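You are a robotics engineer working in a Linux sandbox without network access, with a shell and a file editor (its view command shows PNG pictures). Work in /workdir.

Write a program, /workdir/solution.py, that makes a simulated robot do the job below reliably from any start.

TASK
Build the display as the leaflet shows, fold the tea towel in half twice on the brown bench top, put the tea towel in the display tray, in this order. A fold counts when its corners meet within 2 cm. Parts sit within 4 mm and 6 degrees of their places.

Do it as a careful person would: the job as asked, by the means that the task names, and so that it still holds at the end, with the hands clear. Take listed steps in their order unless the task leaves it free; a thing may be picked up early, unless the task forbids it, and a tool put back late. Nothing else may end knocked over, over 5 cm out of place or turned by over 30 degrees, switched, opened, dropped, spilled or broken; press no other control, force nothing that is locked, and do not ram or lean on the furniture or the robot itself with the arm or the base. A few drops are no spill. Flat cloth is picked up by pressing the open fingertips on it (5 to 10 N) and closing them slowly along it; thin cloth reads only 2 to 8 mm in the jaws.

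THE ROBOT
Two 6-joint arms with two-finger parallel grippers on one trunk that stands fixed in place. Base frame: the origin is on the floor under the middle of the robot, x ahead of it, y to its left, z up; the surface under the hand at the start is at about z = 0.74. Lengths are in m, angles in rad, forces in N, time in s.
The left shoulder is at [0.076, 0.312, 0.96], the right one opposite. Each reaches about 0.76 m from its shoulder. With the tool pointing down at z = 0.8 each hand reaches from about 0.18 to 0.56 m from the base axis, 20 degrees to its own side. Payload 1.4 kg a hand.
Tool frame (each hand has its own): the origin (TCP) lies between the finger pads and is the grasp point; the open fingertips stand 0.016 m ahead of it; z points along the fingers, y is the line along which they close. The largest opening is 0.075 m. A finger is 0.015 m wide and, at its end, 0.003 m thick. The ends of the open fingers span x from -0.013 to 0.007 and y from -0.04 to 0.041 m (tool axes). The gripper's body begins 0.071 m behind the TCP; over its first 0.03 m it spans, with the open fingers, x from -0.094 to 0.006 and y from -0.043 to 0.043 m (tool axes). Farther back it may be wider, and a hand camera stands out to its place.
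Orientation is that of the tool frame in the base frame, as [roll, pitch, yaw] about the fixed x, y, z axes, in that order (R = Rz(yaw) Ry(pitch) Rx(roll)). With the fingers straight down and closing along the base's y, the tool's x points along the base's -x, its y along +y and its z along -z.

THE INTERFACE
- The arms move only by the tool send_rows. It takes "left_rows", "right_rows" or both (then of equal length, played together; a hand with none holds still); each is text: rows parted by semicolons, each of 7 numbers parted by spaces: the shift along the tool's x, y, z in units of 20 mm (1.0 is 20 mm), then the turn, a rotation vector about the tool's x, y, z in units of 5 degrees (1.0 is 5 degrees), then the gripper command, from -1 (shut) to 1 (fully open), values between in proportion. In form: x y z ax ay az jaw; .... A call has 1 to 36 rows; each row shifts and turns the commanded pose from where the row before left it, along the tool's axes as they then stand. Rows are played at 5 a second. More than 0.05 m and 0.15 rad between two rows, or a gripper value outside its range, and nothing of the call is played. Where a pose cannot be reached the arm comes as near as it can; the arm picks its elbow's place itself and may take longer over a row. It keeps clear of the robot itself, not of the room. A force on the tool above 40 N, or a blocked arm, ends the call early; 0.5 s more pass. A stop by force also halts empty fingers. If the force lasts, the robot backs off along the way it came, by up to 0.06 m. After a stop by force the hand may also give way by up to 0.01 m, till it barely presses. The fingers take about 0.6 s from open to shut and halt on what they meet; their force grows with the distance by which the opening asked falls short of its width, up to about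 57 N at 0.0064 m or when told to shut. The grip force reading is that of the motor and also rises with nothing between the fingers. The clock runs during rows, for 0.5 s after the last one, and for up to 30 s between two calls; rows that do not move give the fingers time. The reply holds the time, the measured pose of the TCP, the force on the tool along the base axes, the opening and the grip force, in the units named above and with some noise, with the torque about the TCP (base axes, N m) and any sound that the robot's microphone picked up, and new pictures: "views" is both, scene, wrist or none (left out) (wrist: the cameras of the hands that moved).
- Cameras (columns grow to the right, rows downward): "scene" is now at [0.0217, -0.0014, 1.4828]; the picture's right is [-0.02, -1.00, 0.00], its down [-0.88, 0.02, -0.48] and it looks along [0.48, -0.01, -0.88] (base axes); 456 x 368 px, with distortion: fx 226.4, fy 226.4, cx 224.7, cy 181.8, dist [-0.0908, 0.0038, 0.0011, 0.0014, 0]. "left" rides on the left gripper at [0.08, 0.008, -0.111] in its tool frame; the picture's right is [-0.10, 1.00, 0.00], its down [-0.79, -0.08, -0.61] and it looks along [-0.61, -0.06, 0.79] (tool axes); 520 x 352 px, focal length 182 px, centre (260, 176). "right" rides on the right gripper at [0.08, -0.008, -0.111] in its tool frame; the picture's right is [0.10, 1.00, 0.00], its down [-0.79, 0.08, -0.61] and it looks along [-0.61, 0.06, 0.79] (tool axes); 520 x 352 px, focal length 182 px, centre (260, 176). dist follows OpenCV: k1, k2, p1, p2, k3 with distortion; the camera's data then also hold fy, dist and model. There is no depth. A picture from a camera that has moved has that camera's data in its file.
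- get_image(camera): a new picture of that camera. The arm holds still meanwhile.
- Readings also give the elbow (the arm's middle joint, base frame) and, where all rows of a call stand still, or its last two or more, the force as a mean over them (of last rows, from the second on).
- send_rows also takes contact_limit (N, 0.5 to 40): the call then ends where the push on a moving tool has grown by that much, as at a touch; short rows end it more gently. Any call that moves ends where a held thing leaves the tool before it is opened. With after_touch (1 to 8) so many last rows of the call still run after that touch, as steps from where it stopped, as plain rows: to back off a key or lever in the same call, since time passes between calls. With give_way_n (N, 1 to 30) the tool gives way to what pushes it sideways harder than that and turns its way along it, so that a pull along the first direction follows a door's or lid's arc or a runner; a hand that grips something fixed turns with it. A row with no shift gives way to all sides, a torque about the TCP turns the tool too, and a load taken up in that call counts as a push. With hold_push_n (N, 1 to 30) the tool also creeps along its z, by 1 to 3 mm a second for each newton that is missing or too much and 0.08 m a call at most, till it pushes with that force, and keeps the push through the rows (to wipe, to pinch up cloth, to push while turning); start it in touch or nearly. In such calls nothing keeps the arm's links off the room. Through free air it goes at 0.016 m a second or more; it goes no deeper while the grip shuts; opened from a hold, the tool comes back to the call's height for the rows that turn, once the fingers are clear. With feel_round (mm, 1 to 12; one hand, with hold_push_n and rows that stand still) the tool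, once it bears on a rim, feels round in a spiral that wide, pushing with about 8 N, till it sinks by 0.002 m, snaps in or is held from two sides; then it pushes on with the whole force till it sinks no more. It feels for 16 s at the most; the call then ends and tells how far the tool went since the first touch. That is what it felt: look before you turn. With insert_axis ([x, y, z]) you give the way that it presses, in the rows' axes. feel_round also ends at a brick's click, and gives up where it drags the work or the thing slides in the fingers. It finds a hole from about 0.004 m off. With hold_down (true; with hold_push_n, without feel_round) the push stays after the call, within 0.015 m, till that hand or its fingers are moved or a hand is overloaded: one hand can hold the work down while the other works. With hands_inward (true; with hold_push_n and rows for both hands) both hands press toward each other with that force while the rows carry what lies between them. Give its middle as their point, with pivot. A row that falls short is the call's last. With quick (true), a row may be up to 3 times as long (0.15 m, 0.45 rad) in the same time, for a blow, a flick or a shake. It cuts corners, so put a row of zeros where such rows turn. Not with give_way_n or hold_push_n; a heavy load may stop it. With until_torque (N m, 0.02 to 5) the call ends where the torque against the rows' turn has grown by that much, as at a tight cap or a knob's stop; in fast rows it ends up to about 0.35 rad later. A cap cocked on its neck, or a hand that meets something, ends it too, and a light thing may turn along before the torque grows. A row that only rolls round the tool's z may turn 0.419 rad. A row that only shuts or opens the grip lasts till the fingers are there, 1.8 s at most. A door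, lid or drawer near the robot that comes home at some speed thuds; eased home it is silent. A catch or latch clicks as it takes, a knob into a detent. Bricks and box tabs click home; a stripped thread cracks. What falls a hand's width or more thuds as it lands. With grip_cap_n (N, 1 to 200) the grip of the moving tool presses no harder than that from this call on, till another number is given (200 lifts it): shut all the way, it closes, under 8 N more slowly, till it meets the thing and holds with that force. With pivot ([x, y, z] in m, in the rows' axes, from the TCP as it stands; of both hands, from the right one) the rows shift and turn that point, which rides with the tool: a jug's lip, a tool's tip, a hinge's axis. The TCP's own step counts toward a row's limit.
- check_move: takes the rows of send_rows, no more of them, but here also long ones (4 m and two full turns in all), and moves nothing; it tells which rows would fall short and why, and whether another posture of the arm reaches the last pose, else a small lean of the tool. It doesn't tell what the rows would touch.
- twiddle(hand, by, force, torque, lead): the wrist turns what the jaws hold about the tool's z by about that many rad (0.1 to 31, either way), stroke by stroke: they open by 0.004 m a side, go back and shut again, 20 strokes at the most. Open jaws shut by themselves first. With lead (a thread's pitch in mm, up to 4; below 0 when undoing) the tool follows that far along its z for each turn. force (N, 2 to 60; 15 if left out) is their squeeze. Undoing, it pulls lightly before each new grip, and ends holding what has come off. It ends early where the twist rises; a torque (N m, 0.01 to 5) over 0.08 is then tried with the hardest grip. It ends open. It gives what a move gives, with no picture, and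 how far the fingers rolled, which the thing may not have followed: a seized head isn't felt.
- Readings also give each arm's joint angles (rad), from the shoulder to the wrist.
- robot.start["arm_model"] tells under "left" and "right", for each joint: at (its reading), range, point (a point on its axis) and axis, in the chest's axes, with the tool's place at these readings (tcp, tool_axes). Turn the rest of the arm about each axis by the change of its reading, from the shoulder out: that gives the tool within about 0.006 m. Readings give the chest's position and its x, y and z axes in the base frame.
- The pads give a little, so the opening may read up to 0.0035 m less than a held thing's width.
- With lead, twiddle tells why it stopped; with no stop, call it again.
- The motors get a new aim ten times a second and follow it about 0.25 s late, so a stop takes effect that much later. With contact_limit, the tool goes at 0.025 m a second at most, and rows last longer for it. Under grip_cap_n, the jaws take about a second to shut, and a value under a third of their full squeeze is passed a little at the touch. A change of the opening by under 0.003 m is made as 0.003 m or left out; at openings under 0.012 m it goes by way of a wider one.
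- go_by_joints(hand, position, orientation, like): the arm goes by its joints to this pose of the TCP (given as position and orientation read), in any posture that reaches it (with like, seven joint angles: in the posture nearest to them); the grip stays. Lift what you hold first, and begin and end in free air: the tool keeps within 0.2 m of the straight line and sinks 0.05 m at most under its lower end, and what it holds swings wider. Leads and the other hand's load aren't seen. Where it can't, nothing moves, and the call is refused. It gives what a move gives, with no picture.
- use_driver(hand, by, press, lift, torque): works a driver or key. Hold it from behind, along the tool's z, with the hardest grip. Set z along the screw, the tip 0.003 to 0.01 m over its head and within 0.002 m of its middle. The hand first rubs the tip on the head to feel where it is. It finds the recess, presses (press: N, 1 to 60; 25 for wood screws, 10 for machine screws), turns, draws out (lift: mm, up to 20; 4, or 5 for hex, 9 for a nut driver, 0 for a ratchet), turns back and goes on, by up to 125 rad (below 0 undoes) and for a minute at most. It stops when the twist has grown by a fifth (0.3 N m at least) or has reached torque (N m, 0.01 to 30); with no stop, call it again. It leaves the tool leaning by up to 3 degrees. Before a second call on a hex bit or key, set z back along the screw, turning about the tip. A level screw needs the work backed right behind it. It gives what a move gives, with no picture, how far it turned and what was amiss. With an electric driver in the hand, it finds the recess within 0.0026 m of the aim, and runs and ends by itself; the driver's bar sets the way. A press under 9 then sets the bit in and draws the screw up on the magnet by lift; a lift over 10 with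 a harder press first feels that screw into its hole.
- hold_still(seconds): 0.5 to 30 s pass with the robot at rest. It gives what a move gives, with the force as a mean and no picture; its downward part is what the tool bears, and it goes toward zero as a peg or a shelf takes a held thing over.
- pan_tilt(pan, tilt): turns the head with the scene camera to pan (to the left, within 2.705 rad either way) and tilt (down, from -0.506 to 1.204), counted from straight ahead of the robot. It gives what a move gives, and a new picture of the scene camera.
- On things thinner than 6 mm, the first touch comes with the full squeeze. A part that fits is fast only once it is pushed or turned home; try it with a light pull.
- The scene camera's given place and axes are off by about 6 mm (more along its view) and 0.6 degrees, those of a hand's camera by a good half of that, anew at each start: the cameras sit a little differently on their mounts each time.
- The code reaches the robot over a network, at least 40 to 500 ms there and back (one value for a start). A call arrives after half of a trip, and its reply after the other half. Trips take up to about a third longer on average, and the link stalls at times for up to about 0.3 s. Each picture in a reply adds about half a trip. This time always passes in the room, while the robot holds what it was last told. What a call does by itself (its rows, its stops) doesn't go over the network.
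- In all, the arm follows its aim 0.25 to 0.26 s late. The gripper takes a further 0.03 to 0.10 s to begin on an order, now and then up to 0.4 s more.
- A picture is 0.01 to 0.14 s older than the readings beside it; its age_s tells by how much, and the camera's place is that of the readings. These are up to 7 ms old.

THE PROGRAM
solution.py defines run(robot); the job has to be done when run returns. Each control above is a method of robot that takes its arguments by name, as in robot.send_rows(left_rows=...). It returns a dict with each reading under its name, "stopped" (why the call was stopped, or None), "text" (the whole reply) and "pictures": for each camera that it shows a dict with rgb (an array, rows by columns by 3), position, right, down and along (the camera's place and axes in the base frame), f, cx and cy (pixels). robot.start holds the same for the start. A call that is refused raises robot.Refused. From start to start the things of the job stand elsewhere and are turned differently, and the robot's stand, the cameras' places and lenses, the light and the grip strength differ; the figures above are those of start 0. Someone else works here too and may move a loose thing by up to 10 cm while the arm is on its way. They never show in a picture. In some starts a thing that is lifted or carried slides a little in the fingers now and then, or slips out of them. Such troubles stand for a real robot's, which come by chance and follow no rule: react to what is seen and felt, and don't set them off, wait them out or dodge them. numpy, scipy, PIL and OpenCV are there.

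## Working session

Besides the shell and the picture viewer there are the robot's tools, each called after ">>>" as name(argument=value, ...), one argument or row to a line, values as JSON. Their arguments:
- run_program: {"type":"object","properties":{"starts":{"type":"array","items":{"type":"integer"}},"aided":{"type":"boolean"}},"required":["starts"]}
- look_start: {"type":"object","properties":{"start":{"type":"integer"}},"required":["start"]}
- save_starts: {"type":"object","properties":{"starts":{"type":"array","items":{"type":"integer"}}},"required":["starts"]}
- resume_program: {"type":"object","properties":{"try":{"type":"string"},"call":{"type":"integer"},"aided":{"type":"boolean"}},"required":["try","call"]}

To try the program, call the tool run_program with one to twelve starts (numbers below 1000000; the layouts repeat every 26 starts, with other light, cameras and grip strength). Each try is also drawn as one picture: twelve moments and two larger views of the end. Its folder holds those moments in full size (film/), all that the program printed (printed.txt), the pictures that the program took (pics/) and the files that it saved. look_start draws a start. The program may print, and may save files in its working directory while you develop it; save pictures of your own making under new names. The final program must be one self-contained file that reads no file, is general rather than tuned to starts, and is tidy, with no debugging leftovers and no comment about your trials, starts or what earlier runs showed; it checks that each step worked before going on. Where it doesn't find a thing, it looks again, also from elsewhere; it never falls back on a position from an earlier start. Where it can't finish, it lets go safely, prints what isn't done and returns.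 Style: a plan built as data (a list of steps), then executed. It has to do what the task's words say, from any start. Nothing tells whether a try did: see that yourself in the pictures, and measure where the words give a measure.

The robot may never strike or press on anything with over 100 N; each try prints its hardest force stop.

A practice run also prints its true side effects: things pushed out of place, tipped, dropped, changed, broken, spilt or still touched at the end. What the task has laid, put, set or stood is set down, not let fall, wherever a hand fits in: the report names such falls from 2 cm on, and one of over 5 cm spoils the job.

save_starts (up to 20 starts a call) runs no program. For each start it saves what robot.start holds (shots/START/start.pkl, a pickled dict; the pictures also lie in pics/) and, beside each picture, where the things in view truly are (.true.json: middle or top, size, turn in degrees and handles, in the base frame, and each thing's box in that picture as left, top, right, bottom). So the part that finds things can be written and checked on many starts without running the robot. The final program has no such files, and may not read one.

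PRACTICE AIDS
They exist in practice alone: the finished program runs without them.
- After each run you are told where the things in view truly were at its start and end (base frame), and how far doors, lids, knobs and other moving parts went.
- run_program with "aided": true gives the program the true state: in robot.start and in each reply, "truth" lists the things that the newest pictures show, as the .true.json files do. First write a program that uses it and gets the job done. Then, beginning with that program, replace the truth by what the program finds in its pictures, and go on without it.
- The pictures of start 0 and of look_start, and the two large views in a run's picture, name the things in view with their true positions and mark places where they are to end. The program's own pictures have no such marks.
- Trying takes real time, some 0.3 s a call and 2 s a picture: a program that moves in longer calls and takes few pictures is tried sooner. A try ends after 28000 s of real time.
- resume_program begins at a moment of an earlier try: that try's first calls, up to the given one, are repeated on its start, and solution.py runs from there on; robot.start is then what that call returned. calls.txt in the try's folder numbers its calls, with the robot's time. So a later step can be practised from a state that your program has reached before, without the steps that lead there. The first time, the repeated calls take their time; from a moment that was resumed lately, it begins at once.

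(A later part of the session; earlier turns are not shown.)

```bash
cd /workdir && cat src/h_rig.py src/i_world.py
```

```text
OPENING = 0.075
DEAD_BAND = np.radians([[-0.53, -1.45, -0.9, -0.9, -0.7, -0.7], [0.5, 1.2, 0.6, 0.7, 0.6, 0.65]])
BACKLASH = np.radians([0.16, 0, 0, 0, 0, 0])
STIFFNESS = np.array([80.0, 80, 80, 15, 10, 10])
SLACK = spread(1.5, 0.35)


class Trouble(Exception):
    """A step did not work out."""


def jaw_for(width):
    return float(np.clip(2 * width / OPENING - 1, -1, 1))


def motor_pose(reply, side):
    return pose(reply[side + "_position"], Rotation.from_euler("xyz", reply[side + "_orientation"]).as_matrix())


def joint_readings(reply, side):
    """The six joint angles, taken from the tool's pose where that gives them more finely."""
    q = np.delete(np.array(reply[side + "_joint angles"], float), 2)
    finer = ik(side, motor_pose(reply, side))
    return finer if finer is not None and np.abs(finer - q).max() < 0.004 else q


class Arm:
    """One arm: what its motors report, the aim that it was last given, and its calibrated frames."""

    def __init__(self, side, belief, start):
        self.side, self.belief = side, belief
        self.joints = Joints(belief, side, joint_readings(start, side))
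        self.hand = Frame(belief, self.joints, pose(), SLACK)
        mount = inv(motor_pose(start, side)) @ stated_pose(start["pictures"][side])
        self.camera = Frame(belief, self.hand, mount, spread(3.0, 0.4))
        self.aim, self.aim_known, self.jaw, self.holding = self.q, True, 1.0, 0.0
        self.band, self.way, self.turned = DEAD_BAND.copy(), np.zeros(6), self.q
        self.read(start)

    @property
    def q(self):
        return self.joints.q

    @property
    def tool(self):
        return self.hand.T

    def read(self, reply):
        """Takes new readings; the farther the arm has gone, the less is known of its slack."""
        motors = joint_readings(reply, self.side)
        q = self.turned = np.clip(self.turned, motors - BACKLASH, motors + BACKLASH)
        gone = np.linalg.norm(q - self.q)
        if gone > 0.003:
            keep = np.exp(-gone / 0.7)
            self.hand.local = blend(pose(), self.hand.local, keep)
            self.belief.forget(self.hand, SLACK * (1.02 - keep ** 2), keep)
        self.joints.q = q
        self.width = reply[self.side + "_gripper_width"]
        self.force = np.array(reply[self.side + "_contact_force"])

    def solve(self, T):
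        """The motor readings at which the tool truly stands at T, or None."""
        q = ik(self.side, inv(self.joints.parent.T) @ T @ inv(self.hand.local))
        return None if q is None else q - self.joints.local

    def need(self, T):
        """The motor readings for a pose, or for one a little nearer where the arm is too short."""
        for nearer in np.arange(0, 0.025, 0.002):
            q = self.solve(shifted(T, unit(arm_base(self.side) - T[:3, 3]) * nearer))
            if q is not None:
                return q
        raise Trouble(f"the {self.side} arm cannot reach {T[:3, 3].round(3)}")

    def pressing(self, T, point, force):
        """The joint angles to aim at, so that the tool, held up at T by a touch at a point, presses with this force."""
        q, local = self.need(T), apply(inv(T), point)
        levers = np.array([apply(self.tool_at(q + turn), local) - apply(self.tool_at(q), local) for turn in np.eye(6) * 1e-5])
        return q + levers @ force / 1e-5 / STIFFNESS

    def ease(self, T):
        """How far (rad) the arm stays from its limits and from full stretch with the tool at T."""
        q = self.solve(T)
        if q is None:
            return -1.0
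        return min((q - Q_LOW).min(), (Q_HIGH - q).min(), 0.5 * (q[2] - FORE_BEND - 0.15))

    def comfort(self, T):
        """Rates a pose: higher away from the limits and with a straighter wrist."""
        ease = self.ease(T)
        return ease if ease < 0 else min(ease, 0.35) - 0.05 * np.abs(self.solve(T)[4:] - (np.pi / 2, 0)).sum()

    def tool_at(self, q):
        return self.joints.parent.T @ fk(self.side, q + self.joints.local) @ self.hand.local

    def solids(self, q, width):
        """The hand's and the links' solids at these joint angles; the upper arm comes last."""
        base = self.joints.parent.T
        return (hand_solids(self.side, self.tool_at(q), width)
                + [(s, base @ T) for s, T in link_solids(self.side, q + self.joints.local)])

    def aims_for(self, qs):
        """Aims that lead each joint by its friction band, so that the arm itself follows qs."""
        aims, here, self.way = [], self.q, np.zeros(6)
        idle = np.radians(0.12)
        lead = np.clip(self.aim - self.q, self.band[0] + idle, self.band[1] - idle)
        for q in qs:
            going = np.abs(q - here) > np.radians(0.07)
            way = np.where(going, np.sign(q - here), self.way)
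            self.way, self.turned = way, np.where(way != self.way, here, self.turned)
            here = np.where(going, q, here)
            aims.append(here + np.where(self.way == 0, lead, np.where(self.way > 0, self.band[1], self.band[0])))
        return aims

    def learn(self):
        """After a move through free air, the lead of each joint that was to move shows its band's edge."""
        for edge, way in enumerate((-1, 1)):
            change = np.where(self.way == way, self.aim - self.q - self.band[edge], 0)
            self.band[edge] += change
            self.band[1 - edge] += 0.4 * change
        self.band = np.clip(self.band, DEAD_BAND - np.radians(0.9), DEAD_BAND + np.radians(0.9))


class Rig:
    """Both arms and the calls that move them."""

    def __init__(self, robot, belief):
        self.robot = robot
        self.arm = {side: Arm(side, belief, robot.start) for side in SIDE}
        self.stopped, self.text = None, ""

    def take(self, reply):
        for arm in self.arm.values():
            arm.read(reply)
        self.stopped, self.text = reply["stopped"], reply["text"]
        return reply

    def rows_for(self, aims, jaws):
        """Joint aims and jaw commands, cut into steps that the robot accepts."""
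        count = max(len(a) for a in aims.values())
        tracks, rows = {}, {side: [] for side in aims}
        for side, a in aims.items():
            arm = self.arm[side]
            j = list(jaws.get(side, [arm.jaw]))
            tracks[side] = [np.r_[arm.aim, arm.jaw]] + [np.r_[a[min(k, len(a) - 1)], j[min(k, len(j) - 1)]]
                                                        for k in range(count)]
        for k in range(count):
            gaps = [gap(fk(side, t[k]), fk(side, t[k + 1])) for side, t in tracks.items()]
            parts = 1 + int(max(max(d / 0.042, a / 0.13) for d, a in gaps))
            for side, t in tracks.items():
                rows[side] += list(np.linspace(t[k], t[k + 1], parts + 1)[1:])
        return rows

    def play(self, aims, jaws=None, **options):
        """Sends joint aims, one list per arm. Returns whether all of them were played."""
        rows = self.rows_for(aims, jaws or {})
        for first in range(0, len(rows[next(iter(rows))]), 36):
            text = {}
            for side in rows:
                poses = [fk(side, self.arm[side].aim)] + [fk(side, row) for row in rows[side][first:first + 36]]
                lines = []
                for A, B, row in zip(poses, poses[1:], rows[side][first:]):
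                    D = inv(A) @ B
                    numbers = [*(D[:3, 3] / 0.02), *(rotvec(D[:3, :3]) / np.radians(5)), np.clip(row[6], -1, 1)]
                    lines.append(" ".join(f"{v:.5f}" for v in numbers))
                text[side + "_rows"] = "; ".join(lines)
            self.take(self.robot.send_rows(**text, **options))
            for side in rows:
                arm, last = self.arm[side], rows[side][first:first + 36][-1]
                arm.aim, arm.jaw = last[:6], last[6]
                if self.stopped or "hold_push_n" in options:
                    arm.aim, arm.aim_known = arm.q, False
            if self.stopped:
                return False
        return True

    def resync(self, side):
        """Gives the arm its own place as its aim, after a call that left the aim unknown."""
        arm = self.arm[side]
        q, M = arm.q, fk(side, arm.q)
        angles = Rotation.from_matrix(M[:3, :3]).as_euler("xyz")
        self.take(self.robot.go_by_joints(hand=side, position=M[:3, 3].tolist(), orientation=angles.tolist(),
                                          like=np.insert(q, 2, 0.0).tolist()))
        arm.aim, arm.aim_known, arm.band = q, True, DEAD_BAND.copy()

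    def track(self, paths, jaws=None, free=True, **options):
        """Moves the arms through lists of joint angles; `free` says that they touch nothing."""
        aims = {side: self.arm[side].aims_for(qs) for side, qs in paths.items()}
        done = self.play({side: a + a[-1:] for side, a in aims.items()}, jaws, **options)
        if done and free:
            for side in paths:
                self.arm[side].learn()
        return done

    def follow(self, paths, **options):
        """Moves the tools through lists of poses."""
        return self.track({side: [self.arm[side].need(T) for T in poses] for side, poses in paths.items()}, **options)

    def move(self, side, T, stride=0.02, turn=0.1, **options):
        return self.follow({side: line(self.arm[side].tool, T, stride, turn)}, **options)

    def settle(self, goals, within=0.001, tries=4):
        """Corrects small misses of the tools in free air."""
        for _ in range(tries):
            off = {side: [T] for side, T in goals.items() if np.dot(gap(self.arm[side].tool, T), (1, 0.06)) > within}
            if not off:
                return
            self.follow(off)

    def set_jaws(self, widths, rows=1, rest=3, **options):
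        jaws = {s: np.linspace(self.arm[s].jaw, jaw_for(w), rows + 1)[1:] for s, w in widths.items()}
        return self.play({s: [self.arm[s].aim] * (rows + rest) for s in widths}, jaws, **options)


STANDING = spread(np.array([12, 12, 0.3]), np.array([0.05, 0.05, 6]))
UNEVEN = spread(np.array([2, 2, 1]), np.array([1.5, 1.5, 3]))
SEATED = spread(np.array([0.5, 0.4, 0.4]), np.array([1.2, 1.2, 1.2]))
JAW_SHADE = slabs((-0.06, 0.005, -0.02, 0.02, -0.06), (-0.06, 0.005, -0.02, 0.02, 0.016))
FINGERTIP = np.array([0.0047, 0.002, 0.0164])
CHECK, STRIPE = 0.046, 0.015
FACING = np.array([[1.0, 0, 0], [0, 1, 0], [-1, 0, 0], [0, -1, 0]])


class Thing(Frame):
    """A rigid thing in the room."""

    def __init__(self, belief, name, shape):
        super().__init__(belief, None, pose(), STANDING)
        self.name, self.shape, self.known, self.play = name, shape, False, STANDING

    def put(self, parent, T, doubt, play):
        """Believes the thing to be at T, fixed to a parent; `play` is how far it may come to shift there."""
        self.reset(parent, T, doubt)
        self.known, self.play = True, play

    @property
    def solids(self):
        return placed(self.shape.solids, self.T) if self.known else []

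    @property
    def middle(self):
        return apply(self.T, self.shape.middle)


def doubt_about(point, R, doubt, T):
    """A doubt given about a point along the axes R, in the axes of a thing at T."""
    A = np.linalg.solve(twist_map(T), twist_map(pose(point, R)))
    return A @ doubt @ A.T


def on_bench(T, rest=pose()):
    """The pose near T at which a thing lies flat on the bench, in one of its ways to rest."""
    flat = pose(UP * BENCH_Z, rz(heading_of(T[:3, :3] @ rest[0, :3]))) @ rest
    return shifted(flat, (T - flat)[:3, 3] * (1, 1, 0))


class Sighting:
    """Points of a frame and the pixels at which they were seen."""

    def __init__(self, points, uv):
        self.points, self.uv = np.repeat(points, 2, 0), np.repeat(uv, 2, 0)
        self.normals, self.weights = np.tile(np.eye(2), (len(uv), 1)), np.full(2 * len(uv), 1 / 0.4 ** 2)


class Outline:
    """The towel as it lies: a rectangle on the bench, and the points at which its sides were last seen."""

    def __init__(self, T, size):
        self.T, self.size, self.seen = T, np.array(size, float), []

    @property
    def middle(self):
        return self.T[:3, 3]

    @property
    def corners(self):
        return apply(self.T, lattice((-0.5, 0.5), (-0.5, 0.5), (0, 0), (2, 2, 1)) * np.r_[self.size, 0])

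    def fit(self, seen):
        """Moves the sides onto points that were seen on them; a side without any follows the opposite one."""
        side = np.concatenate([np.full(len(points), k) for k, points in enumerate(seen)])
        P, n = apply(inv(self.T), np.vstack(seen)), FACING[side]
        A, b = np.c_[np.eye(4)[side], np.cross(P, n)[:, 2]], (P * n).sum(1) - np.tile(self.size / 2, 2)[side]
        habit = np.array([[1, 0, 1, 0, 0], [0, 1, 0, 1, 0]])
        prior, weights = habit.T @ habit * 0.3 + np.eye(5) * 1e-4, np.ones(len(b))
        for width in (0.01, 0.005, 0.003, 0.003):
            d = np.linalg.solve(A.T @ (A * weights[:, None]) + prior, A.T @ (b * weights))
            weights = 1 / (1 + ((A @ d - b) / width) ** 2)
        self.T = self.T @ pose(R=rz(-d[4])) @ pose([*(d[:2] - d[2:4]) / 2, 0])
        self.size, self.seen = self.size + d[:2] + d[2:4], seen


class World:
    """What is known of the robot and the things around it, and how pictures add to that."""

    def __init__(self, robot):
        self.belief = Belief()
        self.rig = Rig(robot, self.belief)
        self.arm = self.rig.arm
        self.neck = Frame(self.belief, None, stated_pose(robot.start["pictures"]["scene"]), spread(0.5, 0.05))
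        self.head = Frame(self.belief, self.neck, pose(), spread(np.array([6, 6, 10]), 0.6))
        self.things = [Thing(self.belief, name, shape) for name, shape in (
            ("leaflet", LEAFLET), ("tray", TRAY), ("post block", BLOCK), ("sign", SIGN), ("label", LABEL),
            ("hoop", HOOP), ("first post", POST), ("second post", POST))]
        self.leaflet, self.tray, self.block, self.sign, self.label, self.hoop, *self.posts = self.things
        self.towel, self.front, self.stripes, self.rail_votes = None, None, None, 0.0

    def picture(self, camera):
        picture = self.rig.robot.get_image(camera=camera)["pictures"][camera]
        return View(picture, self.head if camera == "scene" else self.arm[camera].camera)

    def turn_head(self, pan, tilt):
        picture = self.rig.take(self.rig.robot.pan_tilt(pan=pan, tilt=tilt))["pictures"]["scene"]
        self.neck.local = stated_pose(picture)
        return View(picture, self.head)

    def screens(self, view, thing=None):
        """Everything that can hide a thing in this view."""
        out = [(s, T, 0.001) for other in self.things if other is not thing for s, T in other.solids]
        out += [(s, T, 0.004) for s, T in BEAM[:1]]
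        for arm in self.arm.values():
            if view.camera is arm.camera:
                out += [(s, T, 0.002) for s, T in fingers(arm.tool, arm.width) + placed(PALM, arm.tool)]
                if thing and thing.shape is POST and thing.parent is arm.hand:
                    out.append((JAW_SHADE, arm.tool, 0.0))
            else:
                out += [(s, T, 0.004) for s, T in arm.solids(arm.q, arm.width)]
        return out

    def sight_fingertips(self, side):
        """Calibrates where the hand's camera sits from its open fingertips before a light wall."""
        arm, view = self.arm[side], self.picture(side)
        tips = np.array([FINGERTIP * (1, s, 1) + (0, s * arm.width / 2, 0) for s in (-1, 1)])
        grey, found = view.rgb.mean(2), []
        offsets = np.stack(np.meshgrid(*[np.arange(-14, 14, 0.25)] * 2), -1)
        for tip in tips:
            guess, back = view.project(apply(arm.tool, [tip, tip - (0.01, 0, 0.02)]))
            patch = sample(grey, guess + offsets)
            labels, _ = ndimage.label(patch < (np.percentile(patch, 3) + np.percentile(patch, 70)) / 2)
            finger = offsets[labels == 1 + np.bincount(labels.ravel(), minlength=2)[1:].argmax()]
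            if not len(finger):
                return False
            reach = finger @ unit(guess - back)
            found.append(guess + finger[reach > reach.max() - 0.6].mean(0))
        return self.belief.fuse(view, arm.hand, Sighting(tips, np.array(found)), 20)

    def see(self, view, thing):
        """Refines the pose of a thing near where it is believed. Returns whether it was recognised, None if hidden."""
        shape, screens = thing.shape, self.screens(view, thing)
        shown, whole = (len(in_sight(view, shape, thing.T, some)[0]) for some in (screens, []))
        if not thing.known or shown < max(15, 0.3 * whole):
            return None
        if shape is HOOP and abs(unit(thing.middle - view.T[:3, 3]) @ thing.T[:3, 1]) < 0.3:
            return None
        doubt = self.belief.between(thing, view.camera) + spread(0.7, 0.4)
        match = max((Match(view, shape, anneal(view, shape, thing.T, 2 * doubt, screens, stages), doubt, screens)
                     for stages in (FINE, COARSE)), key=lambda match: match.merit)
        if match.quality < 0.75:
            wide = doubt + thing.play
            moved = Match(view, shape, anneal(view, shape, thing.T, wide, screens), wide, screens)
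            if moved.good and moved.merit > match.merit + 0.18:
                self.belief.forget(thing, thing.play, 1.0)
                match = moved
        if match.good and not self.belief.fuse(view, thing, match, 35):
            self.belief.forget(thing, thing.play, 1.0)
            return self.belief.fuse(view, thing, match, 70)
        return match.good if match.count >= 15 else None

    def orient_tray(self, view):
        """Counts what a picture tells about which end of the tray has the rail, and turns the belief if need be."""
        tray, screens = self.tray, self.screens(view, self.tray)
        doubt = self.belief.between(tray, view.camera) + spread(np.array([3, 10, 0.5]), np.array([0.2, 0.2, 1]))
        kept, turned = (Match(view, TRAY, anneal(view, TRAY, T, doubt, screens), doubt, screens)
                        for T in (tray.T, tray.T @ pose([0, -0.012, 0], rz(np.pi))))
        self.rail_votes += kept.merit - turned.merit
        if self.rail_votes < 0:
            tray.put(None, on_bench(turned.T), STANDING, STANDING)
            self.rail_votes *= -1
            self.see(view, tray)

    def seeds(self, view, thing, rest, near, radius):
        """Spots on the bench where the picture has the colour of a thing that rests this way."""
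        shape, cell = thing.shape, 0.005
        z = BENCH_Z + apply(rest, shape.middle)[2]
        xs, ys = np.arange(0.12, 0.95, cell), np.arange(-0.85, 0.85, cell)
        P = np.stack(np.meshgrid(xs, ys, [z], indexing="ij"), -1).reshape(-1, 3)
        uv = view.project(P)
        tint, blue = (sample(view.tint(colour), uv) * view.shows(uv) for colour in (shape.colour, "blue"))
        size = 0.15 * np.ptp(shape.corners, axis=0).max() / cell
        blobs = (ndimage.gaussian_filter((tint - blue).reshape(len(xs), -1), size)
                 - 1.8 * ndimage.gaussian_filter(tint.reshape(len(xs), -1), 4 * size))
        peaks = ((blobs == ndimage.maximum_filter(blobs, 7)) & (blobs > 0.02)).ravel()
        peaks = np.nonzero(peaks & (np.linalg.norm(P[:, :2] - near[:2], axis=1) < radius))[0]
        peaks = peaks[~hidden(view.T[:3, 3], P[peaks], self.screens(view, thing))]
        return P[peaks[np.argsort(-blobs.ravel()[peaks])[:10]]]

    def find(self, view, thing, near, radius, any_way=False, seeds=None):
        """Searches a part of the bench for a thing. Returns whether it was found."""
        shape, screens, guesses = thing.shape, self.screens(view, thing), []
        size = np.ptp(shape.corners, axis=0).max()
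        shifts = lattice((-0.12 * size, 0.12 * size), (-0.12 * size, 0.12 * size), (0, 0), (7, 7, 1))
        for rest in shape.rests if any_way else shape.rests[:1]:
            for seed in self.seeds(view, thing, rest, near, radius) if seeds is None else seeds:
                tries = []
                for yaw in np.radians(np.arange(0, 360, 12)):
                    T = pose(R=rz(yaw)) @ rest
                    T = shifted(T, seed - apply(T, shape.middle))
                    scores = rate(view, shape, T, np.c_[shifts @ T[:3, :3], 0 * shifts], screens, 2.0)
                    tries.append((scores.max(), shifted(T, shifts[scores.argmax()]), rest))
                guesses += sorted(tries, key=lambda guess: -guess[0])[:3]
        best, others = None, [s for other in self.things if other is not thing and not other.parent for s in other.solids]
        for _, T, rest in sorted(guesses, key=lambda guess: -guess[0])[:6]:
            play = doubt_about(apply(T, shape.middle), np.eye(3), STANDING + any_way * UNEVEN, T)
            doubt = play + doubt_about(apply(T, shape.middle), np.eye(3), spread(np.array([30 * size] * 2 + [2]), 0.6), T)
            T = anneal(view, shape, T, doubt, screens)
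            for start in [T] + [T @ pose([0, y, 0], rz(np.pi)) for y in (0, -0.024) if shape is TRAY]:
                match = Match(view, shape, start, doubt, screens)
                if match.good and match.score > 0.8 and (best is None or match.score > best[0].score) and (
                        any_way or clearance(placed(shape.solids, match.T), others) > -0.004):
                    best = match, on_bench(match.T, rest), play
        if best is None:
            return False
        thing.put(None, best[1], best[2], best[2])
        self.belief.fuse(view, thing, best[0])
        return True

    def cloth_map(self, view, cell):
        """The bench from above: places, how blue each one is, and whether the picture shows it."""
        xs, ys = np.arange(0.1, 0.9, cell), np.arange(-0.8, 0.7, cell)
        P = np.stack(np.meshgrid(xs, ys, [BENCH_Z + 0.002], indexing="ij"), -1)[:, :, 0]
        uv = view.project(P)
        shown = view.shows(uv)
        shown[shown] = ~hidden(view.T[:3, 3], P[shown], self.screens(view))
        return P, uv, shown

    def find_towel(self, view):
        """Finds the towel's rough outline as the largest patch with its blue in it."""
        P, uv, shown = self.cloth_map(view, 0.004)
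        blue = (sample(view.tint("blue"), uv) > 0.6) & shown
        pale = ndimage.binary_opening((sample(view.tones(), uv)[..., 0] > 0.33) & shown)
        labels, count = ndimage.label(pale & ndimage.binary_dilation(blue, iterations=4))
        votes = np.bincount(labels[blue], minlength=count + 2)[1:]
        if votes.max() < 300:
            return False
        middle, size, turn = cv2.minAreaRect(P[labels == 1 + votes.argmax()][:, :2].astype(np.float32))
        quarters = round((turn - (np.degrees(heading_of(self.towel.T[:3, 0])) if self.towel else 90)) / 90)
        self.towel = Outline(pose([*middle, BENCH_Z], rz(np.radians(turn - 90 * quarters))), size[::1 - 2 * (quarters % 2)])
        self.trace_towel(view)
        if self.front is None:
            self.front = self.towel.corners[:, 0].min() - 0.025
            self.stripes = np.sign([self.stripe(view, self.towel.T @ pose(R=rz(a)), 0.12, 0.1) or 1 for a in (0, np.pi / 2)])
        return True

    def stripe(self, view, T, length=CHECK, width=0.02):
        """How far along x the towel's nearest light stripe lies from the origin of a frame on it; None if unseen."""
        local = lattice((-length, length), (-width, width), (0.004, 0.004), (90, 15, 1))
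        P = apply(T, local)
        uv = view.project(P)
        shown = view.shows(uv) & ~hidden(view.T[:3, 3], P, self.screens(view))
        angles = local[shown, :1] * 2 * np.pi / CHECK * (1, 2, 3)
        terms = np.c_[np.cos(angles), np.sin(angles), np.ones(len(angles))]
        fit = np.linalg.lstsq(terms, -sample(view.tones(), uv)[shown, 0], rcond=None)[0]
        if shown.mean() < 0.3 or np.hypot(fit[0], fit[3]) < 0.06:
            return None
        return np.arctan2(fit[3], fit[0]) * CHECK / (2 * np.pi)

    def trace_towel(self, view, reach=0.03):
        """Refines the towel's outline from its edges in a picture. Returns how many points were seen on each side."""
        towel, steps, seen = self.towel, np.arange(-reach, reach, 0.001), []
        screens, half = self.screens(view), np.r_[towel.size / 2, 0]
        for out, along in zip(FACING, np.roll(FACING, 1, 0)):
            places = np.arange(0.01 - abs(half @ along), abs(half @ along) - 0.005, 0.006)
            P = apply(towel.T, out * (half + steps[:, None]) + along * places[:, None, None] + UP * 0.002)
            uv = view.project(P)
            shown = view.shows(uv)
            shown[shown] = ~hidden(view.T[:3, 3], P[shown], screens)
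            cloth = np.clip((sample(view.tones(), uv)[..., 0] - 0.3) / 0.15, -1, 1) * shown
            ends = np.clip(np.cumsum(cloth, 1).argmax(1), 8, len(steps) - 10)
            seen.append(np.array([(line[k] + line[k + 1]) / 2 for line, tone, k in zip(P, cloth, ends)
                                  if tone[k - 8:k].mean() > 0.6 and tone[k + 2:k + 9].mean() < -0.6]).reshape(-1, 3))
        counts = np.array([len(points) for points in seen])
        if counts.sum() > 10:
            towel.fit(seen)
        return counts
```

```bash
cd /workdir && cat src/z_main.py exp/harness.py exp/cloth1.py mk.py ov.py t48.py t49.py t45.py t50.py
```

```text
def make_plan(job):
    world = job.world
    tray, sign = world.tray, world.sign
    holes = [Socket(tray, (x, RAIL_Y, RAIL_Z), POST_DEPTH) for x in (HOLE_X, -HOLE_X)]
    return [
        ("calibrate the hand cameras", job.calibrate_cameras),
        ("find the things", job.survey),
        ("calibrate the left arm", job.calibrate_arm, "left"),
        ("calibrate the right arm", job.calibrate_arm, "right"),
        ("set the tray up for building", lambda: job.move_tray(job.building_place())),
        ("fit the label", job.fit, world.label, Socket(tray, (0, RAIL_Y, RAIL_Z), LABEL_DEPTH)),
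        ("fit the first post", job.fit, world.posts[0], holes[0]),
        ("fit the second post", job.fit, world.posts[1], holes[1]),
        ("fit the sign", job.fit, sign, Socket(tray, (0, RAIL_Y, RAIL_Z - POST_DEPTH + 0.11), SIGN_DEPTH)),
        ("fit the hoop", job.fit, world.hoop, Socket(sign, (0, 0, 0.05), HOOP_DEPTH)),
        ("slide the tray aside", lambda: job.move_tray(job.waiting_place())),
        ("turn the towel", job.turn_towel),
        ("fold the towel once", job.fold, 0.0),
        ("turn the doubled towel", job.turn_towel),
        ("fold the towel again", job.fold, 0.1),
        ("fetch the tray", job.fetch_tray),
        ("lay the towel in the tray", job.stow_towel),
    ]


Job = Folder


def carry_out(job, entry):
    name, action, *arguments = entry
    action(*arguments)
    return True


# ---- development harness ----
import pickle,os,re,glob,traceback
np.set_printoptions(precision=3, suppress=True, linewidth=190)
NAME={'tray':'display tray','post block':'post block','sign':'dark green sign','label':'cream label block','hoop':'little woven hoop','first post':'sign post','second post':'sign post'}
class Spy:
    def __init__(s,robot,n): s.robot,s.n,s.start,s.Refused,s.pending,s.truth,s.t,s.log=robot,n,robot.start,robot.Refused,None,None,0,[]
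    def flush(s):
        if s.pending:
            v,n,cam=s.pending;s.pending=None;w=DEV['job'].world
            s.log.append(dict(n=n,cam=cam,rgb=v.rgb.astype(np.uint8),T=v.T,f=v.f,centre=v.centre,dist=v.dist,truth=s.truth,notes=DEV['notes'],towel=w.towel and w.towel.corners,
                things={t.name:t.T for t in w.things if t.known},tools={h:(a.tool,a.width) for h,a in w.arm.items()},extra=DEV.pop('extra',None)))
            DEV['notes']=[]
    def __getattr__(s,name):
        def call(**k):
            s.flush();r=getattr(s.robot,name)(**k);s.n+=1;s.t=r.get('time_s',s.t);s.truth=r.get('truth',s.truth)
            if r.get('stopped'): print(' [%d %s]'%(s.n,'left' if 'held' in str(r['stopped']) else str(r['stopped'])[:100]),end='')
            return r
        return call
DEV=dict(notes=[])
def dev_names():
    out={k:v for k,v in globals().items() if isinstance(v,(type,Shape))}
    out['spy']=DEV['spy'];return out
def dev_save():
    names={id(v):k for k,v in dev_names().items()}
    class P(pickle.Pickler):
        def persistent_id(s,o): return names.get(id(o))
    with open('state_%d.pkl'%DEV['spy'].n,'wb') as f: P(f).dump((DEV['job'],DEV['step']))
def dev_load(path):
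    names=dev_names()
    class U(pickle.Unpickler):
        def persistent_load(s,k): return names[k]
    return U(open(path,'rb')).load()
def dev_wrap(cls,name,before=None,after=None):
    f=getattr(cls,name)
    def g(*a,**k):
        if before: before(*a)
        r=f(*a,**k)
        if after: after(r,*a)
        return r
    setattr(cls,name,g)
def dev_err(thing):
    c=[t for t in DEV['spy'].truth or [] if t['name']==NAME.get(thing.name) and 'centre' in t]
    if not c: return ''
    t=min(c,key=lambda t:np.linalg.norm(thing.middle-t['centre']))
    return '%s yaw %.0f tilt %.0f/%s'%(((thing.middle-t['centre'])*1000).round().astype(int),(np.degrees(heading_of(thing.T[:3,0]))-t['yaw']+90)%180-90,np.degrees(np.arccos(min(1,thing.T[2,2]))),t.get('tilt'))
def _pic(v,w,*a): DEV['spy'].pending=(v,DEV['spy'].n,a[0] if isinstance(a[0],str) else 'scene')
dev_wrap(World,'picture',after=_pic);dev_wrap(World,'turn_head',after=_pic)
def _match(r,m,*a): DEV.setdefault('m',[]).append('q%.2f s%.2f n%d'%(m.quality,m.score,m.count))
dev_wrap(Match,'__init__',after=_match)
def _see(r,w,v,t):
    if r is not None: DEV['notes'].append('%s %s %s u%.0f %s'%(t.name,r,'|'.join(DEV.get('m',[])[-2:]),getattr(w.belief,'surprise',0),dev_err(t)))
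    DEV['m']=[]
dev_wrap(World,'see',after=_see)
def _trace(r,w,*a): DEV['extra']=[w.towel.corners]+list(w.towel.seen)
dev_wrap(World,'trace_towel',after=_trace)
def _reach(r,e,T):
    if not DEV.setdefault('at',[]) or np.abs(DEV['at'][-1]-r).max()>1e-6: DEV['at'].append(r)
dev_wrap(Entry,'reached',after=_reach)
def _slide(r,*a):
    if CONFIG.get('verbose',1) or not r: print('  ',DEV['spy'].n,r,' '.join('%.0f,%.0f,%.1f'%tuple(o) for o in DEV['at']))
    DEV['at']=[]
dev_wrap(Job,'slide_in',after=_slide)
def _act(name):
    def f(job,*a):
        if CONFIG.get('verbose',1): print(' %d %.0fs %s'%(DEV['spy'].n,DEV['spy'].t,name),*[x if isinstance(x,str) else x.name for x in a if isinstance(x,(str,Thing))])
        dev_save()
    return f
for _n in CONFIG.get('acts','pick set_down hand_over insert drag_tray').split(): dev_wrap(Job,_n,before=_act(_n))
def run(robot):
    res=CONFIG.get('resume');spy=DEV['spy']=Spy(robot,res[1] if res else 0);t0=time.time()
    if res: job,first=dev_load(glob.glob('/workdir/runs/%s*/state_%d.pkl'%res)[0])
    else: job,first=Job(World(spy)),0
    DEV['job']=job;first=CONFIG.get('first',first)
    try:
        if 'experiment' in globals(): DEV['step']=first;return experiment(job)
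        plan=make_plan(job)
        for k,step_ in list(enumerate(plan))[first:CONFIG.get('last',99)+1]:
            if k in CONFIG.get('skip',()): continue
            DEV['step']=k;dev_save()
            if CONFIG.get('verbose',1)>1: print('%d %.0fs == %d %s'%(spy.n,spy.t,k,step_[0]))
            if not carry_out(job,step_): break
            DEV['step']=k+1;dev_save()
    except Exception as e: print(spy.n,repr(e),'<',' < '.join('%s:%d'%(f.name,f.lineno) for f in traceback.extract_tb(e.__traceback__)[::-1][:6]))
    finally:
        spy.flush();pickle.dump(spy.log,open('log.pkl','wb'));print('calls',spy.n,'sim %.0fs real %.0fs'%(spy.t,time.time()-t0))
def towel_truth():
    t=[t for t in DEV['spy'].truth if t['name']=='tea towel']
    return (np.array(t[0]['own_corners']),t[0]) if t else (None,None)
def report(job,tag):
    for s in SIDE: job.park(s)
    v=job.world.picture('scene')
    C,t=towel_truth();o=job.world.towel
    d=lambda a,b:'(%d,%d)'%tuple((C[a]-C[b])[:2]*1000)
    worst=max(np.linalg.norm(C[a]-C[b]) for a,b in (((0,3),(1,2)) if tag in ('F1','R') else product(range(4),range(4))))
    print(' ',DEV['spy'].n,tag,'W%d'%(worst*1000),d(0,3),d(1,2),*([d(0,1),d(3,2)] if tag in('F2','T') else []),'top %d'%(t['top_z']*1000-740),t['lies_open'])
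    return worst
def note(job,tag):
    if tag in (2,): print('  ',*['%.1f'%(a.width*1000) for a in job.arm.values()],end='')
    if job.folds and tag!='turned' or tag in ('down','shut'):
        for h in SIDE if tag in ('down','shut',0,2,6) else ['left']:
            job.world.picture(h);DEV['extra']=None;DEV['notes'].append((job.folds,tag,job.lay_now.crease,job.lay_now.goal))
        if tag in (2,5): job.world.picture('scene')
Job.note=note
def experiment(job):
    n=int(re.findall(r'start(\d+)',os.getcwd())[0]);V=CONFIG.get('par',[{}]);V=V[n//26%len(V)];PAR.update(V);print(V)
    try: towel_steps(job)
    finally: look_away(job)
def look_away(job):
    job.rig.robot.pan_tilt(pan=2.6,tilt=-0.5)
def towel_steps(job):
    plan=make_plan(job)[:CONFIG.get('last',99)+1]
    for k,(name,f,*a) in enumerate(plan):
        if 4<=k<=9 or k<DEV['step']: continue
        DEV['step']=k;dev_save()
        for more in range(3):
            try: f(*a);break
            except Trouble as e:
                print(' ',k,e)
                if 'caught' not in str(e): return
        else: return
        tag={12:'F1',14:'F2',16:'T'}.get(k)
        if tag and report(job,tag)>0.04: return
    DEV['step']=len(plan);dev_save()
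import sys,glob
src=''.join(open(f).read() for f in sorted(glob.glob('/workdir/src/*.py')))
if sys.argv[1:]==['final']: out=src
else:
    cfg=eval('dict(%s)'%' '.join(sys.argv[1:]))
    out=src+'\nCONFIG=%r\n'%cfg+open('/workdir/exp/harness.py').read()+(open('/workdir/exp/%s.py'%cfg['exp']).read() if 'exp' in cfg else '')
compile(out,'s','exec');open('/workdir/solution.py','w').write(out)
"""ov.py RUN cols scale n[:x0,y0,x1,y1]...  (n = call number, or a-b range); no n: list notes. RAW=1: no overlay"""
from lib import *
import os
SH={'leaflet':LEAFLET,'tray':TRAY,'post block':BLOCK,'sign':SIGN,'label':LABEL,'hoop':HOOP,'first post':POST,'second post':POST}
class Cam: pass
def load(run): return pickle.load(open(sorted(glob.glob(f'runs/{run}*/log.pkl'))[0],'rb'))
def view_of(e):
    c=Cam();c.T=e['T'];return View(dict(rgb=e['rgb'],f=e['f'][0],fy=e['f'][1],cx=e['centre'][0]+.5,cy=e['centre'][1]+.5,dist=e['dist']),c)
def draw(e,scale,crop=None):
    v=view_of(e);im=cv2.resize(e['rgb'][:,:,::-1],None,fx=scale,fy=scale,interpolation=cv2.INTER_CUBIC)
    if not os.environ.get('RAW'):
        for name,T in e['things'].items():
            P,_=SH[name].outline(apply(inv(T),v.T[:3,3]));uv=v.project(apply(T,P))
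            for p in np.rint((uv[v.shows(uv)]+.5)*scale-.5).astype(int): cv2.circle(im,tuple(map(int,p)),int(scale>1.9),(0,255,0),-1)
        for pts in (e.get('extra') or []):
            uv=v.project(np.atleast_2d(pts))
            for p in np.rint((uv[v.shows(uv)]+.5)*scale-.5).astype(int): cv2.circle(im,tuple(map(int,p)),1,(0,0,255),-1)
    if e['cam']!='scene': im=im[::-1,::-1]
    if crop: x0,y0,x1,y1=[int(c*scale) for c in crop];im=im[y0:y1,x0:x1]
    im=im.copy();cv2.putText(im,'%d %s'%(e['n'],e['cam']),(3,12),0,0.45,(0,0,255),1);return im
if __name__=='__main__':
    if len(sys.argv)<=3:
        lo,hi=map(int,sys.argv[2].split('-')) if len(sys.argv)>2 else (0,9999)
        for e in load(sys.argv[1]):
            if lo<=e['n']<=hi: print(e['n'],e['cam'][0],'; '.join(e['notes']))
        sys.exit()
    ims=[]
    for run in sys.argv[1].split(','):
        L=load(run)
        for a in sys.argv[4:]:
            a,*c=a.split(':');crop=list(map(int,c[0].split(','))) if c else None
            if a.startswith('L'): sel=L[-int(a[1:]):][:1]
            else: lo,hi=(list(map(int,a.split('-')))*2)[:2];sel=[e for e in L if lo<=e['n']<=hi]
            ims+=[draw(e,float(sys.argv[3]),crop) for e in sel]
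    cv2.imwrite('v/a.png',grid(ims,int(sys.argv[2]),1))
from ov import *
os.environ['RAW']='1'
ims=[]
for r in sys.argv[1:]:
    L=[e for e in load(r) if e['notes'] and isinstance(e['notes'][-1],tuple) and e['notes'][-1][0]>=1]
    k=[i for i,e in enumerate(L) if e['notes'][-1][1]=='down' and e['cam']=='left' and (i<2 or L[i-1]['notes'][-1][1]!='down')][-1];L=L[k:]
    for e in L:
        f,tag,cr,go=e['notes'][-1];F=inv(cr if tag in ('down','shut',0,1) else go)
        t=[t for t in e['truth'] if t['name']=='tea towel'][0];C=(apply(F,t['own_corners'])*1000).astype(int)
        if e is L[0]: cam='right' if apply(cr,C[0]/1000)[1]<cr[1,3] else 'left'
        if e['cam']=='left' and tag in eval(os.environ.get('TAGS',"('down','shut')")): print(r[4:],'%5s'%tag,*[(apply(F@T,TIPS)*1000).round().astype(int) for h,(T,w) in e['tools'].items()],'w%d'%(e['tools'][cam][1]*1000),'|',*C)
    pick=lambda tag,cam:[e for e in L if e['notes'][-1][1]==tag and e['cam']==cam]
    ims+=[draw(e,1.3,(160,130,360,280)) for e in [pick('down',cam)[0],pick('down',cam)[-1],pick('shut',cam)[0],pick(0,cam)[0],pick(2,cam)[0],pick(6,cam)[0]]]
cv2.imwrite('v/a.png',grid(ims,6,1))
from t45 import *
ims=[]
for r in sys.argv[1:]:
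    L=[e for e in load(r) if e['cam']=='scene' and e['truth'] and e['n']>45 and max(T[2,3] for T,w in e['tools'].values())>1.05]
    for e in L[-5:]:
        t=[t for t in e['truth'] if t['name']=='tea towel']
        if not t: continue
        cx,cy=t[0]['centre'][:2];im=rect(e,cx,cy,0.26,0.26,0.0017)
        for c in e['towel']: cv2.circle(im,(int((cy+.26-c[1])/.0017),int((cx+.26-c[0])/.0017)),4,(255,0,255),1)
        ims.append(im)
cv2.imwrite('v/a.png',grid(ims,5,1))
from ov import *
def rect(e,cx,cy,hx,hy,cell=0.0012,z=0.744):
    v=view_of(e);xs=cx-np.arange(-hx,hx,cell);ys=cy-np.arange(-hy,hy,cell)
    P=np.stack(np.meshgrid(xs,ys,[z],indexing='ij'),-1)[:,:,0];uv=v.project(P).astype(np.float32)
    im=cv2.remap(e['rgb'][:,:,::-1],uv,None,cv2.INTER_CUBIC).copy()
    t=[t for t in e['truth'] if t['name']=='tea towel']
    for k,c in enumerate(t[0]['own_corners'] if t else []): cv2.circle(im,(int((cy+hy-c[1])/cell),int((cx+hx-c[0])/cell)),2,[(0,0,255),(0,255,0),(255,0,0),(0,255,255)][k],-1)
    cv2.putText(im,'%d %s'%(e['n'],e['cam']),(3,12),0,0.45,(0,0,255),1);return im
if __name__=='__main__':
  ims=[]
  for r in sys.argv[1:]:
    L=[e for e in load(r) if e['cam']=='scene' and e['truth']]
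    L=[e for e in L if [t for t in e['truth'] if t['name']=='tea towel' and t['lies_open']<0.9]]
    for e in [L[0]]+L[-2:]:
        t=[t for t in e['truth'] if t['name']=='tea towel'][0];ims.append(rect(e,*t['centre'][:2],0.25,0.25))
  cv2.imwrite('v/a.png',grid(ims,3,1))
from ov import *
import solution as S,glob
S.DEV['spy']=None
class U(pickle.Unpickler):
    def persistent_load(s,k): return getattr(S,k,None)
    def find_class(s,m,n): return getattr(S,n) if hasattr(S,n) and m not in('numpy','builtins') and not m.startswith('numpy') else super().find_class(m,n)
def states(run):
    for f in sorted(glob.glob(f'runs/{run}/state_*.pkl'),key=lambda f:int(f.split('_')[-1][:-4])): yield (int(f.split('_')[-1][:-4]),*U(open(f,'rb')).load())
if __name__=='__main__':
  for r in sys.argv[1:]:
    print(r,[(k,job.world.stripes.round(),job.world.towel.size.round(3),job.world.towel.middle[:2].round(3)) for n,job,k in states(r) if k in(2,14)])
```

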